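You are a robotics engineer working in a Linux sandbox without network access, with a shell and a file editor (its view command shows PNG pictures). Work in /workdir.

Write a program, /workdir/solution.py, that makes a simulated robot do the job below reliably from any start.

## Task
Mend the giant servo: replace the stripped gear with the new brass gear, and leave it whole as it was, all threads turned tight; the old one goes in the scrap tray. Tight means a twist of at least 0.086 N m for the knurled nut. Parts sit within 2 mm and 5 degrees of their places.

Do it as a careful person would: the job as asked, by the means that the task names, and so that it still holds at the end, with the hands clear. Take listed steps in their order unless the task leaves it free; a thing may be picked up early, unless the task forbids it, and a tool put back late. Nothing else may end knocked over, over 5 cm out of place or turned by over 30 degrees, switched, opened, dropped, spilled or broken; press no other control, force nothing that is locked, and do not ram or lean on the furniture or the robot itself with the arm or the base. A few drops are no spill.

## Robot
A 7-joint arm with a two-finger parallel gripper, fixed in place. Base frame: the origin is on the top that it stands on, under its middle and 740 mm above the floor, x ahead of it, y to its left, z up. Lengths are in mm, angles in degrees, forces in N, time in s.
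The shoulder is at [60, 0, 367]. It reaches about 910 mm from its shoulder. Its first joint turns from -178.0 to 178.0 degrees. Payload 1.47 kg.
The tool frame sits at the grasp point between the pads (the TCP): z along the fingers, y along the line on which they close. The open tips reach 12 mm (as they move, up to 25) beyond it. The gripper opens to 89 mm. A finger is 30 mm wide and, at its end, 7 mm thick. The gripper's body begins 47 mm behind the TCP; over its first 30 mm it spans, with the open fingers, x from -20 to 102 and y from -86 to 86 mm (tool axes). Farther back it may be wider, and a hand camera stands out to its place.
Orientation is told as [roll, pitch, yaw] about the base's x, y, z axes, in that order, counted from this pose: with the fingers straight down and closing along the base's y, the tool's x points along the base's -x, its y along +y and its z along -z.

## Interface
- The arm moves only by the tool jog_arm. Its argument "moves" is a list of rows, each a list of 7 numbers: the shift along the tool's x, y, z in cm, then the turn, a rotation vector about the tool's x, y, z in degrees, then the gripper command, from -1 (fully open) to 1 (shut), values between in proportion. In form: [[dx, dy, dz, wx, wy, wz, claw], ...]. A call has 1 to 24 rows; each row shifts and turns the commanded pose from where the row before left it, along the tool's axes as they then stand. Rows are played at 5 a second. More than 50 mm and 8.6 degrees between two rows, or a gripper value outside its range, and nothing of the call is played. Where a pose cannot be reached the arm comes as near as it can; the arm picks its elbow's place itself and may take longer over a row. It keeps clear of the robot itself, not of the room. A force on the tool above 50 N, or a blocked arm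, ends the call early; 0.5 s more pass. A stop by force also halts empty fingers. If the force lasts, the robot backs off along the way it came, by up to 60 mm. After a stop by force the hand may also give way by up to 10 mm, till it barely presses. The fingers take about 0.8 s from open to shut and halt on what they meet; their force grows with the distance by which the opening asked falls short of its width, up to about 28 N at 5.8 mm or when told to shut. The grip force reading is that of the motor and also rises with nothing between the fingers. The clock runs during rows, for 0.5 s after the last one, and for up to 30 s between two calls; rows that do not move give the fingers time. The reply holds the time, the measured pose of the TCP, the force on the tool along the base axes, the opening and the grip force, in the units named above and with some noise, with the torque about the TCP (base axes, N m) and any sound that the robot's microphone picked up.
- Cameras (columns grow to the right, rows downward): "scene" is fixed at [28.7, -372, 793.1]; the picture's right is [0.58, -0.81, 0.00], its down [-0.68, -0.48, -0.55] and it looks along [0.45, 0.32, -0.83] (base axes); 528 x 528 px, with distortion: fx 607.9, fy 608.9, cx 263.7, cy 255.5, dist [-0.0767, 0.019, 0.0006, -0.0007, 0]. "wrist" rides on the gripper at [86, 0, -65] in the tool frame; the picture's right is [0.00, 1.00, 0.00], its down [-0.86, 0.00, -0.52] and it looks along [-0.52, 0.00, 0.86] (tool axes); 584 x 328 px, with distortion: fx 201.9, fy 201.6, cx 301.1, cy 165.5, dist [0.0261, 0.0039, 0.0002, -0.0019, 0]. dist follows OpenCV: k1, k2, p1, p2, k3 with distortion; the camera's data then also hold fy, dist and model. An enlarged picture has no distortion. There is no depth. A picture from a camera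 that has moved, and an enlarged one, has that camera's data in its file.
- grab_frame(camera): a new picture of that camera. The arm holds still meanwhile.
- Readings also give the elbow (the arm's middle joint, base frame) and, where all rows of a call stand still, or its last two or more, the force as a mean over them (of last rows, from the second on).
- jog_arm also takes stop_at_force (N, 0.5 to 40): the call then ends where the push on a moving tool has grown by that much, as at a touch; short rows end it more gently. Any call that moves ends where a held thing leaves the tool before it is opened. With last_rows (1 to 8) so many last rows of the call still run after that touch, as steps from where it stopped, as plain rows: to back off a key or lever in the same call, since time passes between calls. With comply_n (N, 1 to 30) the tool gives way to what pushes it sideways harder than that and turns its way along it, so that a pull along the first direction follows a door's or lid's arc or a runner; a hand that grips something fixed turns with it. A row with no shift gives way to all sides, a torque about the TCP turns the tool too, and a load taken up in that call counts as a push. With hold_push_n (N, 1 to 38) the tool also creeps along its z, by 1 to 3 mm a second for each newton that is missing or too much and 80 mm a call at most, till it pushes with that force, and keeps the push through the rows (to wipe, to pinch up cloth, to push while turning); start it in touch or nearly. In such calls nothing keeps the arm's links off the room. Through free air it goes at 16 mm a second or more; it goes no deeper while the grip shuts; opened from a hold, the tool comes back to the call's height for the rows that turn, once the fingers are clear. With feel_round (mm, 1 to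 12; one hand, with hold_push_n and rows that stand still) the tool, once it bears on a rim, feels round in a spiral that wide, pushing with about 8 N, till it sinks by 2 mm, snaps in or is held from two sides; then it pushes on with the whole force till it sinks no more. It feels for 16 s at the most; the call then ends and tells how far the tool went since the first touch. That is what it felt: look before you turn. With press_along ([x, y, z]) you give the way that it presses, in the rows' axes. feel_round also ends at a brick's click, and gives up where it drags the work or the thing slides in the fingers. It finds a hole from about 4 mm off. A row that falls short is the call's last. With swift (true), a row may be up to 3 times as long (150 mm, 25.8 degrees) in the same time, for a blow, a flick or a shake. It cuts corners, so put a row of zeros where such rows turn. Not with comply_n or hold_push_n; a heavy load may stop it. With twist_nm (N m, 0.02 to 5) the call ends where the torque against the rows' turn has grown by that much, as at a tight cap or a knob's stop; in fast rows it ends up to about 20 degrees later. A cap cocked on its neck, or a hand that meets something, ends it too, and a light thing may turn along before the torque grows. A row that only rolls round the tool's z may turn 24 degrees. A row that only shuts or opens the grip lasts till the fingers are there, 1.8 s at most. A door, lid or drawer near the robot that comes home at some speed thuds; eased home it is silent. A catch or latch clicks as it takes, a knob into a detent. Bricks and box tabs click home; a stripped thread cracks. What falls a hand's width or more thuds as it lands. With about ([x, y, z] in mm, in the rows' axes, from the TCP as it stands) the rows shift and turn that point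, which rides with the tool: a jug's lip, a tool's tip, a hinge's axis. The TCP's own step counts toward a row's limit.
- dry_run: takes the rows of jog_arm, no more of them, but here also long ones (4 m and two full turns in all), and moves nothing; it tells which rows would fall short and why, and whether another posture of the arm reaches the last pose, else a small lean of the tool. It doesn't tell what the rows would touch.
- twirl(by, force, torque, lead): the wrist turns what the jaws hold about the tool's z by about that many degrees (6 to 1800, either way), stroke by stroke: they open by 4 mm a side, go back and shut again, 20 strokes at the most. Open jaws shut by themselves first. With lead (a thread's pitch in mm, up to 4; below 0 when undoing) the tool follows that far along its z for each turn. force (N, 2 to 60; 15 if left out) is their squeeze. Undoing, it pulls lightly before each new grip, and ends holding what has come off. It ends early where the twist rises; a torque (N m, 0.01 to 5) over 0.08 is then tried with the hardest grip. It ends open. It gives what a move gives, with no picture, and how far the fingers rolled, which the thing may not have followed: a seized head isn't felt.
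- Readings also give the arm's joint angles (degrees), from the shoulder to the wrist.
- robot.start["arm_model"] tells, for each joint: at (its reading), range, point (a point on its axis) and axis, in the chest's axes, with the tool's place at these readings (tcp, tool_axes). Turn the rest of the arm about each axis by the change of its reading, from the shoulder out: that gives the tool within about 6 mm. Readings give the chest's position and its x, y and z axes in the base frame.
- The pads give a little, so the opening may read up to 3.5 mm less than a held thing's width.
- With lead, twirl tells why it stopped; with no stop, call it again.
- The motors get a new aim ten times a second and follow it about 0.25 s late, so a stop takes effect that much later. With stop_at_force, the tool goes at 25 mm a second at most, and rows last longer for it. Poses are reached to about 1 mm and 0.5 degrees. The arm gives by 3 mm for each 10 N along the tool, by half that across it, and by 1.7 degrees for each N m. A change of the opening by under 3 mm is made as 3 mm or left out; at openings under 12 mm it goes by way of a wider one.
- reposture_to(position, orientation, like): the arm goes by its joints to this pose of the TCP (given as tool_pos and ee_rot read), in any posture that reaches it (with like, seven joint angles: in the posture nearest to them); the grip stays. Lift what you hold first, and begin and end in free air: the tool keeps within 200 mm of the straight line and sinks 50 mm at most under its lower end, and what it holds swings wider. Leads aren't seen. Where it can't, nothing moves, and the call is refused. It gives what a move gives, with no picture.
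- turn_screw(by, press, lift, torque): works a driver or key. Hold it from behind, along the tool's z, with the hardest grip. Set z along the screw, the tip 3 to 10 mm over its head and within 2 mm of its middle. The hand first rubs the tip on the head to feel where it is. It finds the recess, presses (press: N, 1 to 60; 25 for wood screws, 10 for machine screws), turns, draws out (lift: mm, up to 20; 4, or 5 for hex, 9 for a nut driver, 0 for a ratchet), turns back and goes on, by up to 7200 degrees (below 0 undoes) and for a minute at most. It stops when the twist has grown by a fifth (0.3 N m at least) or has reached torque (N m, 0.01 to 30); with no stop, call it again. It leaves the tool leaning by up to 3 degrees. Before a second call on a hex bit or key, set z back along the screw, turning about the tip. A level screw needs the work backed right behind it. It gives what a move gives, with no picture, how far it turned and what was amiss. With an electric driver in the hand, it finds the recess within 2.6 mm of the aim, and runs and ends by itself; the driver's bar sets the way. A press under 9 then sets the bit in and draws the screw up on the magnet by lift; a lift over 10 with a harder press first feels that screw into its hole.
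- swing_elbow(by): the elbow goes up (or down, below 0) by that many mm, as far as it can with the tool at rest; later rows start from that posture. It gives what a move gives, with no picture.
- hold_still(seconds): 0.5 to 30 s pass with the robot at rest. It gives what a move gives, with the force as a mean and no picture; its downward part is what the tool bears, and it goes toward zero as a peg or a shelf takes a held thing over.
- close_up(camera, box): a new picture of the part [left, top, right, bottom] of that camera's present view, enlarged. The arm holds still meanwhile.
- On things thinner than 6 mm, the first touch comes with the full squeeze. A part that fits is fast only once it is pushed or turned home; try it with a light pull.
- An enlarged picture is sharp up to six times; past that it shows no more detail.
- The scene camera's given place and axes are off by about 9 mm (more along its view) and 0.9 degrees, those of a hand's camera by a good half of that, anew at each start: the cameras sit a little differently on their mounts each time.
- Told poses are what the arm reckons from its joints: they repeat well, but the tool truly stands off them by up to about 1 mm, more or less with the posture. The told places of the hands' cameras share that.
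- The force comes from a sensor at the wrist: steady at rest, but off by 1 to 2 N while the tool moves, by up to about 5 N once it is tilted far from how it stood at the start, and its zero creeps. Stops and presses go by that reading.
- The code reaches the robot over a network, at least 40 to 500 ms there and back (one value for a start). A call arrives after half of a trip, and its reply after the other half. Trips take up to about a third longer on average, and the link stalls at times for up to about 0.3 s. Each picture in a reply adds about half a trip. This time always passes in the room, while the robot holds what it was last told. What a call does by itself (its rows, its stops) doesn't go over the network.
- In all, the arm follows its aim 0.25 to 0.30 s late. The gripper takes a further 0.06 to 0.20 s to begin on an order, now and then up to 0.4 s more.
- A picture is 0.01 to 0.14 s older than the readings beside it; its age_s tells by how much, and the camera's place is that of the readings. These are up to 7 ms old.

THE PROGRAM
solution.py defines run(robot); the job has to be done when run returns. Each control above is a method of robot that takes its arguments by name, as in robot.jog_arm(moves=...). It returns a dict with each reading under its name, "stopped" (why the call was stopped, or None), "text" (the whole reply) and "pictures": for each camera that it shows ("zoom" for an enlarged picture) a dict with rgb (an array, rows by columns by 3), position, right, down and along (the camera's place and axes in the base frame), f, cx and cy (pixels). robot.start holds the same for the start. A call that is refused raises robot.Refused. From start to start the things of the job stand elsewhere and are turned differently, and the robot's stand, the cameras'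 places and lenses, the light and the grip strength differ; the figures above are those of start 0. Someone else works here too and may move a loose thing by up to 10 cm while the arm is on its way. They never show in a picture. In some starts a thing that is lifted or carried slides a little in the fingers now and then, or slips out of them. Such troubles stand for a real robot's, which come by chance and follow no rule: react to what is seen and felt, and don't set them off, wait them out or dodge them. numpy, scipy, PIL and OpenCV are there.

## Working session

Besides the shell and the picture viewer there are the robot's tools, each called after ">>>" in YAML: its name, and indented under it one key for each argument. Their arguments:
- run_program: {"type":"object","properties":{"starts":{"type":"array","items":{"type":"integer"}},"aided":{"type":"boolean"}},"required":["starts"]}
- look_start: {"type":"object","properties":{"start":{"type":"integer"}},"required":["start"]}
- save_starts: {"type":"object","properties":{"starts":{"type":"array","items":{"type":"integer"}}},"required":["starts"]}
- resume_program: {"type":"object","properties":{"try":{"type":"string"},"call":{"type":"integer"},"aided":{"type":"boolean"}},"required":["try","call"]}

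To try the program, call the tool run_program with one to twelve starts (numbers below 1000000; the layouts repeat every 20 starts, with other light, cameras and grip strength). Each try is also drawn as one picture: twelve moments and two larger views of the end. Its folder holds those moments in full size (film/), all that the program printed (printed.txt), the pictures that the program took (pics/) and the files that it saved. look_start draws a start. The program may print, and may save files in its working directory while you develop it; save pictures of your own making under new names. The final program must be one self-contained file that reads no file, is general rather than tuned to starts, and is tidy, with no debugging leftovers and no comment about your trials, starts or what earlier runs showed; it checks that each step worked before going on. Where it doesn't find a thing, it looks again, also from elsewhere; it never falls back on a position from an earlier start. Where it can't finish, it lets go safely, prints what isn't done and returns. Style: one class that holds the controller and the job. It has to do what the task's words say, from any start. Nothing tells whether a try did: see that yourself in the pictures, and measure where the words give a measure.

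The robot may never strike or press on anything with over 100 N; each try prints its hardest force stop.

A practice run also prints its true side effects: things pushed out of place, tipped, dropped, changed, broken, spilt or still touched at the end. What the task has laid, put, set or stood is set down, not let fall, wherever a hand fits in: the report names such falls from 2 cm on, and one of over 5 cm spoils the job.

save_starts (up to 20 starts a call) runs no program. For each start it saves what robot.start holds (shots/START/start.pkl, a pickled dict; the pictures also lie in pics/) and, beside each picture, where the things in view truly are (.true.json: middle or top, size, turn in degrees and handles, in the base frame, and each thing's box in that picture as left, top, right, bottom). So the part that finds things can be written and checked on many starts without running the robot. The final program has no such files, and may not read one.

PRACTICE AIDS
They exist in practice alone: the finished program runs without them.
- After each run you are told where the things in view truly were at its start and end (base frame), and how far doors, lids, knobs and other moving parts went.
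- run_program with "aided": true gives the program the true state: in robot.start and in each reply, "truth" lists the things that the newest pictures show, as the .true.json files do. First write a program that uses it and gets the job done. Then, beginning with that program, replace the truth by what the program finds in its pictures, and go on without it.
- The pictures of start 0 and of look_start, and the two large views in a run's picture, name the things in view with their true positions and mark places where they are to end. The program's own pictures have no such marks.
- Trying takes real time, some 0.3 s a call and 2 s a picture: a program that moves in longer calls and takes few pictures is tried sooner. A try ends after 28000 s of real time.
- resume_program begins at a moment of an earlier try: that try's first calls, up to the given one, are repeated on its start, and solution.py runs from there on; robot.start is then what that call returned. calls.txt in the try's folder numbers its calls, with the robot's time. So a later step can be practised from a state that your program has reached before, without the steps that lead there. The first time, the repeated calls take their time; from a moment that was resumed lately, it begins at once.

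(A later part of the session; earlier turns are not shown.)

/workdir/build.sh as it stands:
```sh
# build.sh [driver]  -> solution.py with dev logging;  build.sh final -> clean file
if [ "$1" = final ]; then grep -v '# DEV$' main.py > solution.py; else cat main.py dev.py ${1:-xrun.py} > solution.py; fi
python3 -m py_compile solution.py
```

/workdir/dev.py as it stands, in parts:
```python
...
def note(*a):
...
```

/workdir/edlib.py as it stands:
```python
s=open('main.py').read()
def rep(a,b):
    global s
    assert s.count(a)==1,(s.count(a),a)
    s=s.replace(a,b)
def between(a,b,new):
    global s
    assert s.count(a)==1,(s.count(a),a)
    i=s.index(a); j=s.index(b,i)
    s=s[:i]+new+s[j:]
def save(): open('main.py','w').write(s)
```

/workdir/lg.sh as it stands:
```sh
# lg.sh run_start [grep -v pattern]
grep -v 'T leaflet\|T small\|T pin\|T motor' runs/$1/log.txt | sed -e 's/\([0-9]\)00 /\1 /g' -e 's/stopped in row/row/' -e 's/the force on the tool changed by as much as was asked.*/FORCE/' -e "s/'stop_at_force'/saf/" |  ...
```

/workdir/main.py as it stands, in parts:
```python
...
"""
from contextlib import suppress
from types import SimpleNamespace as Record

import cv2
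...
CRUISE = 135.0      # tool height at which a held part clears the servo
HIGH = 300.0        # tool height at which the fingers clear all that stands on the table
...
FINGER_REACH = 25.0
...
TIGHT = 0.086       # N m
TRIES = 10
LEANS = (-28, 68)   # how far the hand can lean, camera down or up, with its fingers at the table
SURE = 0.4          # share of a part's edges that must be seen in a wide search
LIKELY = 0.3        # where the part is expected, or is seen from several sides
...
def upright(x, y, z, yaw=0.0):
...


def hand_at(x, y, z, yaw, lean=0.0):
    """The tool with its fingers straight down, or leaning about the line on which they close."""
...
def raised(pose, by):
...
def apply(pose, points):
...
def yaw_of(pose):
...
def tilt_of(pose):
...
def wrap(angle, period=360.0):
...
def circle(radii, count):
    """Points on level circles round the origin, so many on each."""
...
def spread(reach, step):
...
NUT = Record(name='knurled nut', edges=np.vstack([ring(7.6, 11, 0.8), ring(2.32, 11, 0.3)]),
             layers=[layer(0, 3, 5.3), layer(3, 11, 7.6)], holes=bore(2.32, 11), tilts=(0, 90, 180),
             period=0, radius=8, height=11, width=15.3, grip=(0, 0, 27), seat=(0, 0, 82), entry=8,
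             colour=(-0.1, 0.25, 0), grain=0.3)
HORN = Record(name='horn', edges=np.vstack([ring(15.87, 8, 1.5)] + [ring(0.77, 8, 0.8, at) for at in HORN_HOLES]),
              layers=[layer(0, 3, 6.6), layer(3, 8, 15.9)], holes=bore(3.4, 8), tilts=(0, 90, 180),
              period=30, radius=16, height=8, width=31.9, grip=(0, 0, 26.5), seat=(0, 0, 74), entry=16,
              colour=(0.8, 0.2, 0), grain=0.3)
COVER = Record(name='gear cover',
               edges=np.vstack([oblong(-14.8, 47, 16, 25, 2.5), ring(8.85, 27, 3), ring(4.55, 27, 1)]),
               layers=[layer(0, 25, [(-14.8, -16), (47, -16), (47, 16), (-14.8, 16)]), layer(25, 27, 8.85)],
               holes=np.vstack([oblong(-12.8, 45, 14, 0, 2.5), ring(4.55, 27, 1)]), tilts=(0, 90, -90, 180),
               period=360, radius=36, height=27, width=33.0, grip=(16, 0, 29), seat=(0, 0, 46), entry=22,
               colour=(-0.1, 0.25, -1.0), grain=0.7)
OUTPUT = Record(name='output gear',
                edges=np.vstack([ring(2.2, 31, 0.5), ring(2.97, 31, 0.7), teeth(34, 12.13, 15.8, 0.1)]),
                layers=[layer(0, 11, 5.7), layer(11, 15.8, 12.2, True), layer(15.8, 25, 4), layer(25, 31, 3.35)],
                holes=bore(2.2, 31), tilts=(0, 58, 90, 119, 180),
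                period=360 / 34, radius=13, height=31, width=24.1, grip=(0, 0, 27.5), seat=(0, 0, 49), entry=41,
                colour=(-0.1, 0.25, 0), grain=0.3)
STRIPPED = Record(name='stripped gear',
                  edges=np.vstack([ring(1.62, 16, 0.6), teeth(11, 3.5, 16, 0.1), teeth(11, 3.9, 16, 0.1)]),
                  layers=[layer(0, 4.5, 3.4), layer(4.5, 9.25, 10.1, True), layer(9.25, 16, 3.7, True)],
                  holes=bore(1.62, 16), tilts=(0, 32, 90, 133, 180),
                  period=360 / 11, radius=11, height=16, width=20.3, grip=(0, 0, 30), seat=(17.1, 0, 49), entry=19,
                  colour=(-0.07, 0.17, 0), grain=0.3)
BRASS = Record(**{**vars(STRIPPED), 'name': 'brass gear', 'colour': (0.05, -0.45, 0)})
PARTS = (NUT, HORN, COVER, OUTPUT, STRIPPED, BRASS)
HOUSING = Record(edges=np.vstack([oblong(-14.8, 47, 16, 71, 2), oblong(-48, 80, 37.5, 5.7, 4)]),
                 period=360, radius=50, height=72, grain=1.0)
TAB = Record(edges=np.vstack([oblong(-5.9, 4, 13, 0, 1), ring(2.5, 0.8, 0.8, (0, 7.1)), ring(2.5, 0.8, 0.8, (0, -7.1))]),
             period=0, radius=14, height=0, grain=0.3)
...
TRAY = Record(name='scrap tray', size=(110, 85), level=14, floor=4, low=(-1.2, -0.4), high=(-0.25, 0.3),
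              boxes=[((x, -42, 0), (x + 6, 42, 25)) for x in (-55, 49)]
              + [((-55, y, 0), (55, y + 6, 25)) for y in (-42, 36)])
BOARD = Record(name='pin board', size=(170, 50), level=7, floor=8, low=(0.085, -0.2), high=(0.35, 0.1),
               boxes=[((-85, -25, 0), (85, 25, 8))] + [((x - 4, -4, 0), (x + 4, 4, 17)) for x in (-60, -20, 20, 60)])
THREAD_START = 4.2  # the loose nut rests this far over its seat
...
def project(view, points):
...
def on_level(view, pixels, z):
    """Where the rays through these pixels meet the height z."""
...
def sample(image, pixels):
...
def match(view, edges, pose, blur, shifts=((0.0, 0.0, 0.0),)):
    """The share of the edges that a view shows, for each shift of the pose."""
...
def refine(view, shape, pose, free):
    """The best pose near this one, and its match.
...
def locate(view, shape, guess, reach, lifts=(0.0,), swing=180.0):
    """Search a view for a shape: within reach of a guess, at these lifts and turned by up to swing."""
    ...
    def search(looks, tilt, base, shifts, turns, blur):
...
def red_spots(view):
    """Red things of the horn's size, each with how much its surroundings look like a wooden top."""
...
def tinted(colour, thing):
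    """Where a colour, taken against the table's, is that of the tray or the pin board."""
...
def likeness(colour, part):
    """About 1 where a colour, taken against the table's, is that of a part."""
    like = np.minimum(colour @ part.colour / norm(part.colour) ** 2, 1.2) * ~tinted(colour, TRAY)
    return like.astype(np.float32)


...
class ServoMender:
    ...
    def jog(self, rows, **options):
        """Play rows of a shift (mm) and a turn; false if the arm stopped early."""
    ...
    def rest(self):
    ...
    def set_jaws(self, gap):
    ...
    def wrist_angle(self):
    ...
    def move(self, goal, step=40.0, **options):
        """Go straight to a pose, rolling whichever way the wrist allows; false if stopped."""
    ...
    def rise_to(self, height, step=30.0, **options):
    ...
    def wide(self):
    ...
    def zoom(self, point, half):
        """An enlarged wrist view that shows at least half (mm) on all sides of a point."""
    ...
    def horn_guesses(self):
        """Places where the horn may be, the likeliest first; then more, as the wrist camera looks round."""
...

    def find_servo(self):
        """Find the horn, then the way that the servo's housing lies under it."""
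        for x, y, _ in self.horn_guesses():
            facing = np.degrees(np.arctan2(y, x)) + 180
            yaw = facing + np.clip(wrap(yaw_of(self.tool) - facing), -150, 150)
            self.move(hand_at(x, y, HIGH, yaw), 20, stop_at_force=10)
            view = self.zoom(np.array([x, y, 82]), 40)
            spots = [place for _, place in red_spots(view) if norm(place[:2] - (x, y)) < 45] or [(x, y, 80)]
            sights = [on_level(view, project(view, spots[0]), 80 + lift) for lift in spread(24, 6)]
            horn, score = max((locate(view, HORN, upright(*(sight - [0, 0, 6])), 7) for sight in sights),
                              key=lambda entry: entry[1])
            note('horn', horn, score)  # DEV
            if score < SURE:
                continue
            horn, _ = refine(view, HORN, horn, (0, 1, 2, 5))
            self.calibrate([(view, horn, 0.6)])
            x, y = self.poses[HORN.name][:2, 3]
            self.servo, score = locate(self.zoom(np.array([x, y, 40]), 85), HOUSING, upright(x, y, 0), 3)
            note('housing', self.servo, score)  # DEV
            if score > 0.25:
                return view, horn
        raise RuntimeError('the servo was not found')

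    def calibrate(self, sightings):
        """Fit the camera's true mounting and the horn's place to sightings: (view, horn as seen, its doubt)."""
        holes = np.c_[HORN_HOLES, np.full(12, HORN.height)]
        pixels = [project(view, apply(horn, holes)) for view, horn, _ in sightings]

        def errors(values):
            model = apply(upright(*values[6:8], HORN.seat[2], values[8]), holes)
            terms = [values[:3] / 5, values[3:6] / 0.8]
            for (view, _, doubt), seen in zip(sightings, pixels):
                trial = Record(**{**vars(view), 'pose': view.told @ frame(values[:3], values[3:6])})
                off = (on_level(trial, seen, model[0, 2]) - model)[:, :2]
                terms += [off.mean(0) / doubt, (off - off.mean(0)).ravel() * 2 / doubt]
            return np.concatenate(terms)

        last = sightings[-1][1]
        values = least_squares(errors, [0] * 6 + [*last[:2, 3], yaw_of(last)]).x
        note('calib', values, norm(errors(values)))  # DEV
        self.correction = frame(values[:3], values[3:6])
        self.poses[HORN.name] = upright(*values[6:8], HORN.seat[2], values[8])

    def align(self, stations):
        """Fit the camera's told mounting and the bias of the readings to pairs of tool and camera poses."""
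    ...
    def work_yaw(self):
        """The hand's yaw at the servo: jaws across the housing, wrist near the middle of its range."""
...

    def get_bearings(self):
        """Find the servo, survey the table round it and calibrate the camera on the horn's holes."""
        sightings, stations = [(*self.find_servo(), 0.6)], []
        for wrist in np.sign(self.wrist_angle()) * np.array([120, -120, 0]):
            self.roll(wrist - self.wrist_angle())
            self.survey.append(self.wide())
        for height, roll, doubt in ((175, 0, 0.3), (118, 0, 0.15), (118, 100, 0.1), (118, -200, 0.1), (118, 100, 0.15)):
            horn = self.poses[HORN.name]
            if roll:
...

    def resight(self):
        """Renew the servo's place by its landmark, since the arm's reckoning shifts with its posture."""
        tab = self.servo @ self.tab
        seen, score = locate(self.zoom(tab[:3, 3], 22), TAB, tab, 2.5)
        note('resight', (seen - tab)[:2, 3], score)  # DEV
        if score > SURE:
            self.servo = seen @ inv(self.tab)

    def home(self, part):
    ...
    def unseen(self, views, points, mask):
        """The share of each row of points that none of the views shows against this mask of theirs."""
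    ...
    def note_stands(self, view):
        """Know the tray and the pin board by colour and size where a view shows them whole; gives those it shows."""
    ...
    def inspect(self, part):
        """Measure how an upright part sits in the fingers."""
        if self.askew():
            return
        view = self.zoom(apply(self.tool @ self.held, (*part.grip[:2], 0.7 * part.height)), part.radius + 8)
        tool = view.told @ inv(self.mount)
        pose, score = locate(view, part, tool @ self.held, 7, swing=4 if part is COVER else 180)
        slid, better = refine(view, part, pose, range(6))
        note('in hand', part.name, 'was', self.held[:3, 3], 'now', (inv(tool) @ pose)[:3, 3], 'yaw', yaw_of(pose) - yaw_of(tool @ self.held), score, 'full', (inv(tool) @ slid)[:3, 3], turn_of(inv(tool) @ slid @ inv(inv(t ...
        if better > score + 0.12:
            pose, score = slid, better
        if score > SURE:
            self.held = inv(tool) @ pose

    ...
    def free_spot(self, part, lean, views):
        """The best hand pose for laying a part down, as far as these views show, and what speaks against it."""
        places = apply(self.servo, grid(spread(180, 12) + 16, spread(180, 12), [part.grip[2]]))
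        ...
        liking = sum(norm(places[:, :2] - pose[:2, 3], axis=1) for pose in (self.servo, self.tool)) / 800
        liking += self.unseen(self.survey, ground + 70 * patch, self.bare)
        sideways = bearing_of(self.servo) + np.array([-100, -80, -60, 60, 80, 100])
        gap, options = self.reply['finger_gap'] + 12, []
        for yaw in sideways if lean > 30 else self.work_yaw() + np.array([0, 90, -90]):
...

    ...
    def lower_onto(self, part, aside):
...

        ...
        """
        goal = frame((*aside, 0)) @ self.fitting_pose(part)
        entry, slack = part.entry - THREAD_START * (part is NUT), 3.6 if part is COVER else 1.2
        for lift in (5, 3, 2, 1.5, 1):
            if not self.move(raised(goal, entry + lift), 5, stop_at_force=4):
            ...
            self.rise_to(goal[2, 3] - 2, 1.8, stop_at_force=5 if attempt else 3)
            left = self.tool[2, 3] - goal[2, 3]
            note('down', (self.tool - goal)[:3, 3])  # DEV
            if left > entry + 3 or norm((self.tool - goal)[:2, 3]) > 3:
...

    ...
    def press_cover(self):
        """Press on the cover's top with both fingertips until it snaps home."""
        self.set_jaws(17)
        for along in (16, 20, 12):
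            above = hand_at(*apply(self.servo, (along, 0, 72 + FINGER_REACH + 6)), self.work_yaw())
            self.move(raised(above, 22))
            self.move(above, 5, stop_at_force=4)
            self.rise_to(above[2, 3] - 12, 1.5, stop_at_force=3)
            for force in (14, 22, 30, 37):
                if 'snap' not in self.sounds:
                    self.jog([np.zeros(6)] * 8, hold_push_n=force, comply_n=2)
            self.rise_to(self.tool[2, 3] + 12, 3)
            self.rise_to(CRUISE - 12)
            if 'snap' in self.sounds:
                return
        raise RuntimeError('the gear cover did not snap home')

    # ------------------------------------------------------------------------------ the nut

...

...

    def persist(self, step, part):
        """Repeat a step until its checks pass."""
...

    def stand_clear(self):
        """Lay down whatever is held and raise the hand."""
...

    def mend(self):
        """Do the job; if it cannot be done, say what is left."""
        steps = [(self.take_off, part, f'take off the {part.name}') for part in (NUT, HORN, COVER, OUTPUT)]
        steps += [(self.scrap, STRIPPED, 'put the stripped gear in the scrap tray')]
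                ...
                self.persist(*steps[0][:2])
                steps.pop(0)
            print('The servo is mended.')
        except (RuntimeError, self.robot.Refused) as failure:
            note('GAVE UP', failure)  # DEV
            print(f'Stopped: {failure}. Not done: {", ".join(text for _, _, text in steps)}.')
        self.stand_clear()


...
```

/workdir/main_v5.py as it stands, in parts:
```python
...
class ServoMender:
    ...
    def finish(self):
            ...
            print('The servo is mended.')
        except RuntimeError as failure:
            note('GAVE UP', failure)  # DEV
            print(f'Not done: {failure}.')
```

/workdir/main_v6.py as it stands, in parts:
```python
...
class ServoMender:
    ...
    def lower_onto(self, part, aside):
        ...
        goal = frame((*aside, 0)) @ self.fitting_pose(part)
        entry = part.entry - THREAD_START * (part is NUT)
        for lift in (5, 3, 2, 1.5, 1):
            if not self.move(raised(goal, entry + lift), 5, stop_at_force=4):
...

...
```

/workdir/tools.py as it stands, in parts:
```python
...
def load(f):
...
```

```bash
cd /workdir && bash lg.sh 033_start91 220 | awk '/=== pick gear cover/{n++} n==2' | grep -v 'grab_frame\|close_up' | head -70
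```

```text
=== pick gear cover
stands
costs [[180.0, -90.0, 0.0, 90.0], [0.3, 2.2, 3.4, 3.8]]
plan [546.05 -51.84 0.00 | -0.3 t0.0] hand [562.05 -51.91 29.00 | 179.7 t180.0] middle in hand [0.0, 0.0, 16.5] gap 44.0 cost 0.332
    #241 401.6 jog 17  [561.0, -52.3, 134.7] [0.1, 0.0, 179.7] F [-0.2, -0.7, 0.3] Tz 0.010 gap 44.9 0.1 J7 3.6 E 612.0   
    #242 402.9 jog 3  [561.8, -50.2, 65.2] [0.1, -0.1, 179.8] F [-0.3, -0.2, 0.0] Tz 0.010 gap 44.9 0.0 J7 8.3 E 579.1   
near [546.92 -51.32 0.00 | -0.6 t0.0] 0.764
    #244 405.3 jog 7 {saf: 4} [562.6, -51.8, 34.7] [0.1, -0.1, 179.7] F [0.0, -0.5, 0.0] Tz 0.0 gap 44.9 0.1 J7 9.3 E 560.8   
    #245 406.4 jog 2 {saf: 4} [562.3, -50.6, 29.4] [-0.3, 0.3, 179.8] F [0.1, -0.8, 0.1] Tz 0.010 gap 44.9 0.0 J7 9.3 E 557.9   
    #246 408.0 jog 1  [562.3, -50.7, 29.2] [-0.3, 0.2, 179.7] F [-0.15, -0.42, 0.15] Tz 0.010 gap 33.2 27.6 J7 9.3 E 557.9   
        T gear cover [563.0, -51.0, 14.0] 0.0 0
    #247 409.3 jog 3  [562.3, -50.5, 42.2] [-0.2, 0.3, 179.8] F [0.0, -0.4, 0.3] Tz 0.0 gap 33.2 27.6 J7 8.8 E 566.0   
        T gear cover [563.0, -51.0, 26.0] 0.0 0
    #248 410.8 jog 4  [561.9, -50.8, 134.5] [-0.3, 0.2, 179.7] F [-0.4, -0.6, 0.0] Tz -0.010 gap 33.2 27.8 J7 4.0 E 610.9   
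        T gear cover [562.0, -51.0, 119.0] 0.0 0
in hand gear cover was [-15.85, -0.01, 29.14] now [-15.46, -0.28, 29.15] yaw 0.675 0.488 full [-18.02, -0.3, 31.12] [0.29, 0.48, 0.55] 0.729
    #250 412.6 jog 4  [430.8, -51.5, 139.3] [0.2, -0.4, 179.9] F [0.1, -0.3, -0.2] Tz 0.0 gap 33.2 27.9 J7 -4.4 E 654.9   
        T gear cover [430.0, -52.0, 123.0] 0.0 1
        T gear cover [431.0, -52.0, 123.0] 0.0 1
resight [0.01, -0.12] 0.716
in hand gear cover was [-18.02, -0.3, 31.12] now [-18.11, -0.3, 31.12] yaw 0.127 0.709 full [-17.45, -0.37, 30.7] [0.11, -0.62, 0.13] 0.711
    #253 415.4 jog 8 {saf: 4} [431.4, -51.6, 103.8] [-0.1, -0.2, -180.0] F [-0.3, -0.6, 0.1] Tz -0.010 gap 33.2 27.8 J7 0.0 E 643.9   
        T gear cover [431.0, -52.0, 87.0] 0.0 0
    #254 416.5 hol 0 {'seconds': 0.5} [431.4, -51.6, 104.0] [-0.1, -0.2, 180.0] F [-0.3, -0.49, 0.05] Tz -0.010 gap 33.2 27.6 J7 -0.1 E 643.9   
    #255 417.4 jog 1 {saf: 4} [431.1, -51.5, 101.6] [-0.2, -0.2, 180.0] F [-0.1, -0.5, 0.1] Tz 0.0 gap 33.2 27.8 J7 0.3 E 643.1   
        T gear cover [431.0, -52.0, 85.0] 0.0 0
    #256 418.6 hol 0 {'seconds': 0.5} [431.2, -51.6, 101.8] [-0.1, -0.2, 180.0] F [-0.28, -0.51, 0.17] Tz 0.010 gap 33.2 27.8 J7 0.3 E 643.1   
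    #257 419.4 jog 1 {saf: 4} [431.1, -51.6, 100.5] [-0.2, -0.2, 180.0] F [-0.4, -0.4, 0.3] Tz 0.010 gap 33.2 27.8 J7 0.4 E 641.9   
        T gear cover [431.0, -52.0, 84.0] 0.0 0
    #258 420.6 hol 0 {'seconds': 0.5} [431.1, -51.7, 100.7] [-0.1, -0.2, 180.0] F [-0.21, -0.52, 0.13] Tz 0.010 gap 33.2 28.4 J7 0.4 E 642.9   
aim [0.12, -0.14, 23.67] yaw 0.148
    #259 422.5 jog 15 {saf: 3} [431.6, -51.7, 94.3] [-0.1, -0.2, 180.0] F [0.0, -0.2, 0.3] Tz 0.010 gap 33.2 27.6 J7 1.4 E 640.0  row 6: FORCE
        T output gear [414.0, -52.0, 65.0] -27.0 1
        T gear cover [431.0, -53.0, 78.0] 0.0 0
down [0.62, -0.14, 17.27]
    #260 427.3 jog 8 {'hold_push_n': 5, 'feel_round': 2} [429.1, -53.1, 84.5] [-0.4, -0.9, 179.4] F [-0.56, 0.08, 3.91] Tz 0.010 gap 32.8 28.2 J7 2.3 E 635.9 {'the tool went since the first touch': [-2.6, -1.3, -9.2]} ro
        T output gear [414.0, -52.0, 65.0] -26.0 0
        T gear cover [429.0, -54.0, 68.0] -1.0 1
    #261 428.5 jog 6 {saf: 5} [429.4, -53.0, 84.5] [-0.4, -0.9, 179.4] F [-0.4, -0.2, 1.0] Tz 0.0 gap 32.8 27.8 J7 2.4 E 635.9  row 3: FORCE
        T output gear [414.0, -52.0, 65.0] -26.0 1
down [-1.58, -1.44, 7.47]
on servo gear cover [411.64 -53.31 53.80 | -0.6 t0.0] 0.598 rel [-1.44 -1.45 7.80 | -0.5 t0.0]
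    #263 436.3 jog 8 {'hold_push_n': 5, 'feel_round': 3} [429.0, -52.1, 79.5] [-0.2, -0.9, 179.3] F [-0.6, -0.27, 4.68] Tz 0.010 gap 32.8 27.3 J7 3.5 E 632.9 {'the tool went since the first touch': [-0.9, 0.8, -5.1]} row
        T output gear [414.0, -52.0, 65.0] -23.0 0
        T gear cover [429.0, -53.0, 63.0] -1.0 1
    #264 437.5 jog 3 {saf: 5} [429.3, -52.2, 79.5] [-0.2, -0.9, 179.3] F [-0.5, -0.4, 1.0] Tz 0.010 gap 32.8 27.6 J7 3.5 E 632.9  row 3: FORCE
down [-1.68, -0.64, 2.47]
    #265 438.6 jog 1  [429.4, -52.2, 79.4] [-0.3, -0.9, 179.3] F [-0.29, -0.48, 0.33] Tz 0.010 gap 45.2 0.0 J7 3.5 E 632.9   
        T gear cover [430.0, -52.0, 62.0] 0.0 3
    #266 439.8 jog 2  [429.1, -51.7, 122.7] [-0.3, -0.9, 179.3] F [-0.2, -0.5, -0.1] Tz 0.0 gap 45.2 0.1 J7 -2.7 E 650.9   
on servo gear cover [414.26 -52.35 47.80 | -0.0 t0.0] 0.533 rel [1.17 -0.48 1.80 | 0.1 t0.0]
    #268 441.5 jog 1  [428.7, -51.6, 125.6] [0.0, 0.2, 179.8] F [-0.2, -0.4, 0.1] Tz 0.010 gap 17.2 0.0 J7 -3.4 E 652.1   
    #269 443.2 jog 5 {saf: 4} [428.9, -51.7, 102.9] [0.0, 0.2, 179.8] F [-0.1, -0.7, -0.1] Tz 0.010 gap 17.2 0.0 J7 0.1 E 644.1   
    #270 444.7 jog 8 {saf: 3} [428.9, -51.6, 98.7] [0.0, 0.1, 179.8] F [-0.3, -0.8, 0.4] Tz 0.0 gap 17.2 0.1 J7 0.8 E 642.9  row 5: FORCE
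    #271 447.0 jog 8 {'hold_push_n': 14, 'comply_n': 2} [429.6, -51.7, 96.9] [-0.2, -1.1, 180.0] F [-2.12, 0.09, 12.83] Tz 0.010 gap 17.2 0.2 J7 0.4 E 641.1   
        T output gear [414.0, -52.0, 64.0] -23.0 1
        T gear cover [430.0, -52.0, 62.0] 0.0 2
    #272 449.3 jog 8 {'hold_push_n': 22, 'comply_n': 2} [430.1, -51.8, 96.7] [-0.7, -2.6, -180.0] F [-1.29, -0.3, 20.96] Tz -0.010 gap 17.7 0.7 J7 -0.3 E 638.9   
        T gear cover [430.0, -52.0, 62.0] 0.0 3
    #273 451.5 jog 8 {'hold_push_n': 30, 'comply_n': 2} [430.7, -51.8, 97.2] [-0.4, -4.1, -179.8] F [-0.66, -0.47, 29.83] Tz 0.010 gap 15.1 3.0 J7 0.3 E 638.1   
    #274 453.8 jog 8 {'hold_push_n': 37, 'comply_n': 2} [431.5, -51.9, 96.7] [-0.7, -6.0, -179.7] F [1.75, -0.15, 35.67] Tz 0.010 gap 15.1 3.3 J7 -0.2 E 636.0   
        T gear cover [430.0, -52.0, 61.0] 0.0 3
    #275 456.1 jog 5  [427.3, -51.7, 97.9] [-0.7, -6.0, 179.9] F [-0.5, -0.4, 1.4] Tz 0.0 gap 17.2 0.0 J7 -0.3 E 637.9  row 5: the held thing left the tool; the commanded pose is now the measured one 
        T output gear [414.0, -52.0, 65.0] -22.0 0
        T gear cover [430.0, -52.0, 62.0] 1.0 3
    #276 457.6 jog 4  [431.5, -51.3, 108.8] [-0.7, -6.0, -179.6] F [-0.3, -0.5, 0.0] Tz 0.0 gap 17.2 0.3 J7 -1.5 E 641.0   
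        T gear cover [430.0, -52.0, 62.0] 0.0 3
    #277 458.5 jog 1  [431.5, -51.8, 123.0] [-0.7, -6.0, -179.6] F [-0.3, -0.6, -0.2] Tz 0.0 gap 17.2 0.0 J7 -3.0 E 646.1   
    #278 459.3 jog 1  [432.3, -50.7, 125.0] [-0.2, -0.1, 179.8] F [-0.3, -0.8, -0.4] Tz 0.010 gap 17.2 0.1 J7 -3.5 E 651.0   
    #279 461.0 jog 5 {saf: 4} [433.8, -51.5, 102.4] [0.2, 0.1, 179.9] F [-0.4, -0.7, 0.1] Tz 0.010 gap 17.2 0.2 J7 0.4 E 643.1   
```

```bash
cd /workdir && cat > inh.py <<'E'
import re,glob,sys
import numpy as np
n={}
for f in sorted(glob.glob('runs/0[23]*/log.txt')):
    if f[5:8]<'026': continue
    tool=None; truth={}
    for l in open(f):
        m=re.match(r'\s+#\d+ [\d.]+ \w+ \d+ (?:\{.*?\})? ?(\[.*?\]) (\[.*?\])',l)
        if m: tool=eval(m[1])
        m=re.match(r'\s+T (.*?) (\[.*?\]) (\S+) (\S+)',l)
        if m: truth[m[1]]=(eval(m[2]),float(m[4]))
        m=re.match(r'in hand (.*?) was (\[.*?\]) now (\[.*?\]) yaw (\S+) (\S+) full (\[.*?\]) (\[.*?\]) (\S+)',l)
        if m:
            name=m[1]; n[name]=n.get(name,0)+1
            s,b=float(m[5]),float(m[8])
            if b>s+0.12:
                t=[v for k,v in truth.items() if name.split()[-1] in k and (name.split()[0] in k or name=='horn')]
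                H={'gear cover':13.5,'horn':4,'knurled nut':5.5,'output gear':15.5}.get(name,8)
                tz=(round(tool[2]-t[0][0][2]+H,1),t[0][1]) if t else None
                print(f[5:-8],name[:6],'was',m[2],'now',m[3],s,'full',m[6],m[7],b,'true z',tz)
print(n)
E
python3 inh.py | cut -c1-200
```

```text
027_start43 gear c was [-4.43, -0.13, 30.7] now [-10.39, 1.27, 30.7] 0.382 full [-3.16, 0.04, 25.94] [0.25, -0.63, -0.45] 0.755 true z (25.2, 0.0)
028_start44 horn was [-0.37, -0.01, 26.4] now [-0.14, -0.18, 26.4] 0.588 full [1.39, -0.14, 24.93] [0.02, 0.0, -0.01] 0.865 true z (26.6, 0.0)
028_start44 horn was [0.14, 0.0, 26.3] now [0.18, -0.18, 26.3] 0.617 full [1.47, -0.14, 24.99] [-0.06, -0.11, -0.02] 0.845 true z (25.7, 0.0)
029_start64 horn was [0.8, 0.09, 26.3] now [0.78, 0.09, 26.3] 0.698 full [1.59, 0.12, 25.46] [-0.57, -0.01, -0.23] 0.823 true z (25.8, 0.0)
029_start69 gear c was [-14.05, -0.12, 30.02] now [-11.39, -0.13, 30.03] 0.471 full [-16.27, -0.27, 32.98] [0.19, -1.21, -2.33] 0.716 true z (32.9, 1.0)
029_start69 output was [0.32, -0.09, 27.5] now [-4.16, -0.08, 27.52] 0.372 full [-0.11, 0.04, 24.84] [-0.03, -0.21, -2.76] 0.563 true z (24.4, 1.0)
029_start69 gear c was [-14.97, -0.06, 29.03] now [-10.23, 0.15, 29.03] 0.444 full [-16.73, -0.21, 32.93] [0.58, -1.43, -1.81] 0.712 true z (32.1, 1.0)
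029_start69 gear c was [-16.77, -0.24, 32.93] now [-11.88, -0.22, 33.04] 0.495 full [-17.1, -0.14, 36.29] [-0.23, -1.3, -1.73] 0.734 true z (35.7, 1.0)
029_start69 gear c was [-15.84, -0.22, 29.29] now [-10.74, -0.21, 29.28] 0.494 full [-15.76, -0.15, 32.31] [-0.17, -1.36, -2.56] 0.707 true z (32.2, 1.0)
029_start69 gear c was [-15.23, -0.12, 28.96] now [-8.94, 0.04, 28.95] 0.447 full [-16.17, -0.17, 33.23] [0.3, -2.3, -2.35] 0.697 true z (32.7, 2.0)
029_start71 output was [-0.54, 0.02, 27.9] now [0.06, 0.37, 27.9] 0.517 full [0.24, -0.3, 27.83] [1.41, 0.18, 1.39] 0.668 true z (27.3, 1.0)
032_start78 gear c was [-15.89, 0.11, 28.55] now [-13.03, 0.03, 28.54] 0.528 full [-16.21, -0.16, 30.51] [0.54, -0.67, -2.14] 0.741 true z (30.2, 1.0)
032_start83 gear c was [-15.37, -0.01, 28.53] now [-15.38, -0.04, 28.53] 0.723 full [-17.81, 0.18, 30.02] [-0.3, -0.31, -0.25] 0.846 true z (28.8, 0.0)
033_start88 knurle was [-0.23, 0.0, 27.1] now [5.34, -0.19, 27.1] 0.46 full [-0.26, 0.06, 32.51] [-0.16, 0.41, 5.18] 0.892 true z (31.9, 0.0)
033_start91 gear c was [-15.85, -0.01, 29.14] now [-15.46, -0.28, 29.15] 0.488 full [-18.02, -0.3, 31.12] [0.29, 0.48, 0.55] 0.729 true z (29.0, 0.0)
033_start91 gear c was [-16.42, 0.2, 30.06] now [-18.35, -0.06, 30.07] 0.549 full [-16.84, -0.45, 28.54] [0.67, -2.49, 0.21] 0.679 true z (28.3, 2.0)
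033_start92 gear c was [-15.78, 0.09, 29.2] now [-16.74, -0.25, 29.2] 0.55 full [-16.4, 0.3, 28.35] [-1.22, -2.82, 0.32] 0.744 true z (28.2, 3.0)
033_start98 gear c was [-15.45, 0.16, 28.93] now [-12.0, -0.03, 28.94] 0.39 full [-16.54, 0.12, 31.87] [0.14, -1.39, 0.72] 0.622 true z (31.1, 0.0)
{'knurled nut': 167, 'horn': 177, 'gear cover': 241, 'output gear': 159, 'stripped gear': 91, 'brass gear': 89}
```

```bash
cd /workdir && bash lg.sh 033_start92 200 | awk '/=== pick gear cover/{n++} n==2' | grep -v 'grab_frame\|close_up\|T output' | head -52 | tail -45; cat > cov.py <<'E'
import re,glob,sys
for f in sorted(glob.glob('runs/0[23]*/log.txt')):
    if f[5:8]<sys.argv[1]: continue
    n=0; out=[]; on=False
    for l in open(f):
        if l.startswith('=== pick'):
            on=False
            if 'cover' in l: n+=1; on=n>1
        if on:
            m=re.match(r'down \[(.*)\]',l)
            if m: out.append('(%s)'%m[1].replace(' ',''))
            m=re.search(r"'hold_push_n': (\d+), 'comply",l)
            if m: out.append(m[1]+('!' if 'snap' in l else ''))
    print(f[5:-8],*out[:14])
E
python3 cov.py 029 | cut -c1-170
```

```text
near [383.45 -135.51 0.00 | 90.3 t0.0] 0.856
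    #237 458.2 jog 6 {saf: 4} [384.1, -119.3, 35.4] [0.2, 0.0, -89.8] F [-0.1, 0.3, -0.2] Tz -0.020 gap 44.8 0.1 J7 -118.5 E 616.0   
    #238 459.7 jog 3 {saf: 4} [384.4, -119.5, 28.9] [0.2, 0.0, -89.8] F [-0.2, 0.3, 0.4] Tz -0.020 gap 44.8 0.0 J7 -118.6 E 612.0   
    #239 461.0 jog 1  [384.0, -119.2, 28.8] [0.0, 0.1, -89.5] F [-0.31, 0.02, 0.33] Tz -0.020 gap 32.8 28.1 J7 -118.8 E 612.0   
    #240 462.6 jog 3  [383.9, -118.7, 40.7] [0.0, 0.2, -89.5] F [-0.4, 0.2, -0.1] Tz -0.020 gap 32.8 27.8 J7 -118.2 E 619.9   
        T gear cover [383.0, -119.0, 26.0] 90.0 0
    #241 464.2 jog 4  [383.1, -119.0, 135.3] [0.0, 0.1, -89.4] F [0.3, 0.1, -0.4] Tz -0.010 gap 32.8 27.8 J7 -111.1 E 660.0   
        T gear cover [383.0, -119.0, 120.0] 90.0 0
        T gear cover [383.0, -120.0, 120.0] 90.0 0
in hand gear cover was [-16.01, -0.06, 28.77] now [-15.46, 0.05, 28.77] yaw 0.315 0.636 full [-17.19, -0.12, 29.89] [0.26, 0.18, 0.29] 0.719
    #243 468.0 jog 11  [480.9, -201.4, 136.1] [0.0, 0.0, 179.9] F [-0.2, -0.2, 0.0] Tz -0.020 gap 32.8 28.1 J7 -34.2 E 627.0   
        T gear cover [480.0, -202.0, 120.0] 0.0 0
        T gear cover [480.0, -202.0, 121.0] 0.0 0
resight [-0.27, 0.13] 0.727
in hand gear cover was [-15.46, 0.05, 28.77] now [-15.43, -0.05, 28.77] yaw -0.171 0.736 full [-16.97, 0.08, 29.76] [-0.3, -0.59, -0.62] 0.772
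    #246 471.4 jog 7 {saf: 4} [480.4, -202.6, 101.9] [0.1, 0.1, -180.0] F [-0.3, 0.3, 0.1] Tz -0.020 gap 32.8 27.9 J7 -36.9 E 614.0   
        T gear cover [479.0, -203.0, 87.0] 0.0 0
    #247 472.8 hol 0 {'seconds': 0.5} [480.4, -202.4, 102.0] [0.1, 0.1, -180.0] F [-0.32, 0.26, 0.15] Tz -0.020 gap 32.8 28.0 J7 -36.9 E 614.0   
    #248 473.8 jog 1 {saf: 4} [479.5, -202.2, 99.9] [0.0, 0.1, -180.0] F [-0.3, -0.3, 0.2] Tz -0.020 gap 32.8 27.7 J7 -37.0 E 613.2   
        T gear cover [478.0, -203.0, 84.0] 0.0 0
    #249 475.2 hol 0 {'seconds': 0.5} [479.6, -202.2, 100.0] [0.1, 0.1, -180.0] F [-0.3, -0.21, 0.22] Tz -0.020 gap 32.8 27.5 J7 -37.0 E 613.2   
        T gear cover [479.0, -203.0, 85.0] 0.0 0
    #250 476.3 jog 1 {saf: 4} [480.2, -201.2, 98.7] [0.0, 0.1, -179.5] F [-0.4, -0.3, -0.1] Tz -0.020 gap 32.8 27.3 J7 -37.3 E 612.1   
        T gear cover [479.0, -202.0, 83.0] 0.0 0
    #251 477.7 hol 0 {'seconds': 0.5} [480.3, -201.2, 98.7] [0.1, 0.1, -179.5] F [-0.48, -0.31, -0.08] Tz -0.020 gap 32.8 28.4 J7 -37.4 E 612.1   
    #252 478.7 jog 1 {saf: 4} [479.8, -202.3, 98.7] [0.0, 0.1, -180.0] F [-0.3, -0.2, -0.3] Tz -0.020 gap 32.8 28.6 J7 -37.1 E 612.1   
        T gear cover [479.0, -203.0, 83.0] 0.0 0
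    #253 480.1 hol 0 {'seconds': 0.5} [479.8, -202.2, 98.7] [0.1, 0.1, -180.0] F [-0.28, -0.14, -0.35] Tz -0.020 gap 32.8 27.3 J7 -37.0 E 612.1   
    #254 481.1 jog 1 {saf: 4} [480.4, -202.1, 97.0] [-0.4, 0.2, 180.0] F [-0.1, -0.1, -0.1] Tz -0.020 gap 32.8 28.3 J7 -37.7 E 611.1   
        T gear cover [480.0, -202.0, 82.0] 0.0 1
    #255 482.5 hol 0 {'seconds': 0.5} [480.7, -201.8, 97.2] [-0.4, 0.3, -180.0] F [-0.05, 0.17, -0.04] Tz -0.020 gap 32.8 27.9 J7 -37.8 E 612.0   
aim [0.65, -0.04, 22.4] yaw -0.165
    #256 486.0 jog 14 {saf: 3} [480.8, -201.5, 78.2] [-0.4, 0.3, -180.0] F [-0.4, 0.2, 0.0] Tz -0.020 gap 32.8 27.7 J7 -38.9 E 602.0  row 13: FORCE
        T gear cover [480.0, -202.0, 63.0] 0.0 0
down [0.75, 0.26, 3.4]
    #257 487.7 jog 1  [480.8, -201.5, 78.2] [-0.4, 0.3, -180.0] F [-0.32, 0.19, 0.1] Tz -0.010 gap 45.2 0.1 J7 -38.9 E 602.0   
        T gear cover [480.0, -202.0, 62.0] 0.0 3
    #258 488.9 jog 2  [480.1, -201.3, 123.6] [-0.4, 0.4, -180.0] F [-0.7, 0.0, -0.1] Tz -0.010 gap 45.2 0.0 J7 -35.8 E 623.1   
on servo gear cover [464.76 -201.27 47.80 | -0.3 t0.0] 0.558 rel [0.90 0.84 1.80 | -0.4 t0.0]
    #260 491.1 jog 1  [480.9, -202.0, 123.9] [0.0, 0.0, -179.5] F [-0.5, -0.2, 0.2] Tz -0.020 gap 17.2 0.1 J7 -35.4 E 623.0   
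    #261 493.0 jog 5 {saf: 4} [480.8, -201.5, 104.0] [0.0, -0.1, -180.0] F [0.1, 0.3, 0.2] Tz -0.010 gap 17.2 0.0 J7 -36.2 E 614.1   
    #262 494.7 jog 9 {saf: 3} [481.0, -201.1, 100.1] [0.0, -0.1, -180.0] F [-0.3, 0.3, 0.6] Tz -0.010 gap 17.2 0.1 J7 -36.4 E 613.0  row 5: FORCE
    #263 497.8 jog 8 {'hold_push_n': 14, 'comply_n': 2} [482.2, -202.3, 99.7] [0.4, -1.0, 179.7] F [-1.42, 0.35, 13.34] Tz -0.010 gap 15.6 0.0 J7 -35.0 E 611.0   
    #264 500.8 jog 8 {'hold_push_n': 22, 'comply_n': 2} [482.9, -202.7, 99.5] [0.2, -2.7, 179.6] F [-1.2, 0.57, 20.7] Tz -0.040 gap 14.0 1.4 J7 -33.8 E 607.9   
    #265 503.2 jog 8 {'hold_push_n': 30, 'comply_n': 2} [483.7, -202.6, 98.7] [0.3, -4.6, 179.4] F [-0.55, 0.69, 28.51] Tz -0.020 gap 14.8 2.8 J7 -32.2 E 605.1   
029_start60 (-0.1,0.73,5.11) (-0.1,0.73,1.41) 14 22!
029_start61 (0.05,-0.77,5.7) (0.65,0.33,1.3) 14 22!
029_start62 (0.28,0.22,4.9) (1.08,0.92,1.1) 14 22!
029_start63 (0.04,-0.23,3.2) 14 22!
029_start64 (0.15,-0.41,5.9) (0.55,0.79,2.0) 14 22!
029_start65
029_start66 (1.02,0.44,5.4) (0.52,0.24,1.3) 14 22!
029_start67 (0.29,0.67,11.5) (2.19,0.67,1.7) 14 22!
029_start68 (0.22,-0.77,9.0) (1.02,0.43,1.2) 14 22!
029_start69 (0.58,0.15,7.0) (0.38,0.35,4.8) (-0.32,-0.65,5.1) (-0.32,0.65,4.8) (-0.41,-0.04,15.99) (0.19,-1.14,15.69) (-0.81,-2.94,15.49) (0.44,-0.31,16.49) (-0.46,-1.21,
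029_start70 (0.55,0.3,1.5) 14 22!
029_start71 (0.39,0.37,1.3) 14!
031_start65
032_start72 (0.26,0.5,1.2) 14 22!
032_start73 (-0.05,-0.59,5.3) (-0.25,-1.49,1.5) 14 22!
032_start74 (0.91,-0.48,1.2) 14 22!
032_start75 (0.3,-0.08,1.3) 14 22!
032_start76 (-0.89,-0.42,9.2) (1.41,0.08,1.5) 14 22!
032_start77
032_start78 (0.0,-0.12,11.36) (1.2,0.18,1.36) 14 22!
032_start79 (1.14,-0.16,3.2) 14!
032_start80 (1.02,-0.24,1.1) 14 22!
032_start81 (0.67,0.28,2.7) 14 22!
032_start82 (-0.05,0.07,5.2) (0.25,-0.33,1.5) 14 22 30!
032_start83 (0.37,0.37,5.3) (0.17,-0.03,1.2) 14 22!
033_start84 (0.53,-0.05,2.7) 14 22!
033_start85
033_start86
033_start87 (0.41,-0.11,2.7) 14 22!
033_start88 (0.53,-0.37,1.4) 14 22!
033_start89 (0.04,0.51,11.5) (0.34,0.01,5.6) (1.04,0.21,1.4) 14 22!
033_start90 (0.15,0.17,5.2) (0.05,-0.23,1.0) 14 22!
033_start91 (0.62,-0.14,17.27) (-1.58,-1.44,7.47) (-1.68,-0.64,2.47) 14 22 30 37 14 22 30 37 14 22 30
033_start92 (0.75,0.26,3.4) 14 22 30 37 14 22 30 37 14 22 30 37 (0.22,-0.06,2.58)
033_start93 (0.03,-0.05,5.4) (0.43,-1.35,1.5) 14 22!
033_start97 (-0.04,-0.3,5.4) (0.46,-0.3,1.3) 14!
033_start98 (0.09,-0.1,1.3) 14 22!
```

```bash
cd /workdir && cp main.py main_v7.py && cat > edit7.py <<'E'
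from edlib import *
import edlib
rep('''TRIES = 10
''','''TRIES = 10
PATIENCE = 1200.0   # seconds after which a step is not begun again
''')
between('''    def find_servo(self):''','''    def calibrate(self''','''    def sight_horn(self, guess, swing):
        """An enlarged view toward a rough guess of the horn's pose, its pose in that view, and the match."""
        top = apply(guess, (0, 0, HORN.height))
        view = self.zoom(top, 40)
        spots = [place for _, place in red_spots(view) if norm((place - top)[:2]) < 45] or [top]
        sights = [on_level(view, project(view, spots[0]), 80 + lift) - (0, 0, 6) for lift in spread(24, 6)]
        found = [locate(view, HORN, upright(*sight, yaw_of(guess)), 7, swing=swing) for sight in sights]
        return view, *max(found, key=lambda entry: entry[1])

    def find_servo(self):
        """Find the horn, then the way that the servo's housing lies under it."""
        for x, y, _ in self.horn_guesses():
            facing = np.degrees(np.arctan2(y, x)) + 180
            yaw = facing + np.clip(wrap(yaw_of(self.tool) - facing), -150, 150)
            self.move(hand_at(x, y, HIGH, yaw), 20, stop_at_force=10)
            view, horn, score = self.sight_horn(upright(x, y, HORN.seat[2]), 180)
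            note('horn', horn, score)  # DEV
            if score < SURE:
                continue
            horn, _ = refine(view, HORN, horn, (0, 1, 2, 5))
            self.calibrate([(view, horn, 0.6)])
            x, y = self.poses[HORN.name][:2, 3]
            self.servo, score = locate(self.zoom(np.array([x, y, 40]), 85), HOUSING, upright(x, y, 0), 3)
            note('housing', self.servo, score)  # DEV
            if score > 0.25:
                return view, horn
        raise RuntimeError('the servo was not found')

''')
between('''    def get_bearings(self):''','''    def resight(self''','''    def measure_horn(self, sightings):
        """Calibrate the camera on the horn's holes, seen from close by and from several sides."""
        stations = []
        for height, roll, doubt in ((175, 0, 0.3), (118, 0, 0.15), (118, 100, 0.1), (118, -200, 0.1), (118, 100, 0.15)):
            horn = self.poses[HORN.name]
            if roll:
                self.roll(roll)
            else:
                self.move(hand_at(*horn[:2, 3], height, self.work_yaw()), 30, stop_at_force=10)
            self.rest()
            view = self.zoom(apply(horn, (0, 0, HORN.height)), 24)
            stations.append((self.tool, view.told))
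            seen, score = locate(view, HORN, horn, 7, (-8, -4, 0, 4, 8), 4)
            note('sight', seen, score)  # DEV
            if score < SURE:
                view, seen, score = self.sight_horn(horn, 4)
                note('wide sight', seen, score)  # DEV
            if score > SURE:
                sightings.append((view, refine(view, HORN, seen, range(6))[0], doubt))
                self.calibrate(sightings)
        if len(sightings) < 5:
            raise RuntimeError('the horn could not be measured')
        self.align(stations)

    def measure_servo(self):
        """Fix the servo's frame by the horn and the housing, and note a landmark that stays when they are off."""
        post = self.poses[HORN.name][:2, 3]
        self.servo = upright(*post, 0, yaw_of(self.servo))
        outward = abs(wrap(self.work_yaw() - yaw_of(self.servo))) > 90
        tab = upright(53.5, 0, 34.5) if outward else upright(-21.5, 0, 34.5, 180)
        near = self.zoom((self.servo @ tab)[:3, 3], 22)
        self.move(hand_at(*post, 175, self.work_yaw()))
        housing, score = refine(self.zoom(apply(self.servo, (16, 0, 50)), 70), HOUSING, self.servo, (0, 1, 5))
        self.servo = upright(*post, 0, yaw_of(housing))
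        note('servo', self.servo, score)  # DEV
        tab, score = locate(near, TAB, self.servo @ tab, 3)
        self.tab = inv(self.servo) @ tab
        note('tab', self.tab, score)  # DEV
        self.seats[HORN.name] = inv(self.servo) @ self.poses[HORN.name]
        self.poses = {part.name: self.home(part) for part in PARTS if part is not BRASS}

    def read_survey(self):
        """Take the table's colour, the tray, the pin board and a guess at the brass gear from the wide views."""
        for view in self.survey:
            view.pose = view.told @ self.correction
        around = apply(self.servo, circle([70, 95, 120], 36))
        colours = np.vstack([sample(view.light, project(view, around)) for view in self.survey])
        self.table = np.median(colours[colours[:, 1] > np.percentile(colours[:, 1], 40)], 0)
        for view in self.survey:
            self.note_stands(view)
        spots = sorted((spot for view in self.survey for spot in self.spots(view, BRASS)), key=lambda spot: -spot[0])
        note('table', self.table, 'brass spots', *[np.array([s, *p]) for s, p in spots[:6]])  # DEV
        if spots:
            self.poses[BRASS.name] = upright(*spots[0][1], 0)

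    def get_bearings(self):
        """Find the servo, survey the table round it and calibrate the camera."""
        self.rise_to(max(HIGH, self.tool[2, 3]))
        first = self.find_servo()
        self.survey = []
        for wrist in np.copysign(1, self.wrist_angle()) * np.array([120, -120, 0]):
            self.roll(wrist - self.wrist_angle())
            self.survey.append(self.wide())
        self.measure_horn([(*first, 0.6)])
        self.measure_servo()
        self.read_survey()
        return True

''')
rep('''        liking += self.unseen(self.survey, ground + 70 * patch, self.bare)
''','''        liking += self.unseen(self.survey, ground + 70 * patch, self.bare)
        liking += 3 * self.unseen(self.survey, ground + 150 * patch, self.ground)
''')
rep('''        if better > score + 0.12:
            pose, score = slid, better
''','''        changed = norm((pose - tool @ self.held)[:2, 3]) > 1.5 or tilt_of(inv(pose) @ slid) > 1
        if changed and better > score + 0.12:
            pose, score = slid, better
''')
rep('''        entry, slack = part.entry - THREAD_START * (part is NUT), 3.6 if part is COVER else 1.2
''','''        entry = part.entry - THREAD_START * (part is NUT)
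''')
rep('''            left = self.tool[2, 3] - goal[2, 3]
''','''            left, slack = self.tool[2, 3] - goal[2, 3], 2.2 + 0.3 * attempt if part is COVER else 1.2
''')
between('''        self.set_jaws(17)
''','''    # ------------------------------------------------------------------------------ the nut''','''        self.set_jaws(17)
        above = hand_at(*apply(self.servo, (16, 0, 72 + FINGER_REACH + 6)), self.work_yaw())
        self.move(raised(above, 22))
        self.move(above, 5, stop_at_force=4)
        self.rise_to(above[2, 3] - 12, 1.5, stop_at_force=3)
        for force in (14, 22, 30, 34):
            if 'snap' not in self.sounds:
                self.jog([np.zeros(6)] * 8, hold_push_n=force, comply_n=2)
        self.rise_to(self.tool[2, 3] + 12, 3)
        self.rise_to(CRUISE - 12)
        if 'snap' not in self.sounds:
            raise RuntimeError('the gear cover did not snap home')

''')
between('''    def persist(self, step, part):''','''    def stand_clear''','''    def persist(self, step):
        """Repeat a step until its checks pass."""
        deadline = self.reply['time'] + PATIENCE
        for _ in range(TRIES):
            self.sounds = ''
            try:
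                if step():
                    return
            except RuntimeError as setback:
                note('SETBACK', setback)  # DEV
                print(f'Setback: {setback}.')
            if self.reply['time'] > deadline:
                break
        raise RuntimeError('a step failed again and again')

''')
between('''        steps = [(self.take_off, part''','''                steps.pop(0)''','''        steps = [('find the servo', self.get_bearings)]
        steps += [(f'take off the {part.name}', partial(self.take_off, part)) for part in (NUT, HORN, COVER, OUTPUT)]
        steps += [('put the stripped gear in the scrap tray', partial(self.scrap, STRIPPED))]
        steps += [(f'fit the {part.name}', partial(self.fit, part)) for part in (BRASS, OUTPUT, COVER, HORN, NUT)]
        steps += [('see that the stripped gear is in the scrap tray', partial(self.scrap, STRIPPED))]
        try:
            while steps:
                self.persist(steps[0][1])
''')
rep('''join(text for _, _, text in steps)''','''join(text for text, _ in steps)''')
rep('''from contextlib import suppress
''','''from contextlib import suppress
from functools import partial
''')
save()
E
python3 edit7.py && bash build.sh && python3 --version && grep -n "self.reply\['time'\]" main.py; python3 - <<'E'
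import pickle,glob
print([ (round(pickle.load(open(f,'rb'))['tool_pos'][2])) for f in sorted(glob.glob('/workdir/shots/*/start.pkl'))])
E
```

```text
Python 3.13.15
1317:        deadline = self.reply['time'] + PATIENCE
1326:            if self.reply['time'] > deadline:
[339, 383, 325, 363, 338, 328, 283, 323, 319, 305, 341, 280, 294, 288, 298, 383, 362, 320, 314, 306, 283, 311, 385, 319, 371, 342, 353, 338, 342, 368, 304, 280, 332, 333, 348, 375, 336, 313, 381, 299]
```

```bash
cd /workdir && cat > edit8.py <<'E'
from edlib import *
rep('''    like = np.minimum(colour @ part.colour / norm(part.colour) ** 2, 1.2) * ~tinted(colour, TRAY)
    return like.astype(np.float32)
''','''    foreign = tinted(colour, TRAY) | (tinted(colour, BOARD) & (part is COVER))
    return (np.minimum(colour @ part.colour / norm(part.colour) ** 2, 1.2) * ~foreign).astype(np.float32)
''')
rep('''            except RuntimeError as setback:
''','''            except (RuntimeError, self.robot.Refused) as setback:
''')
rep('''        except (RuntimeError, self.robot.Refused) as failure:
''','''        except RuntimeError as failure:
''')
save()
E
python3 edit8.py && bash build.sh
```

```text
(no output)
```

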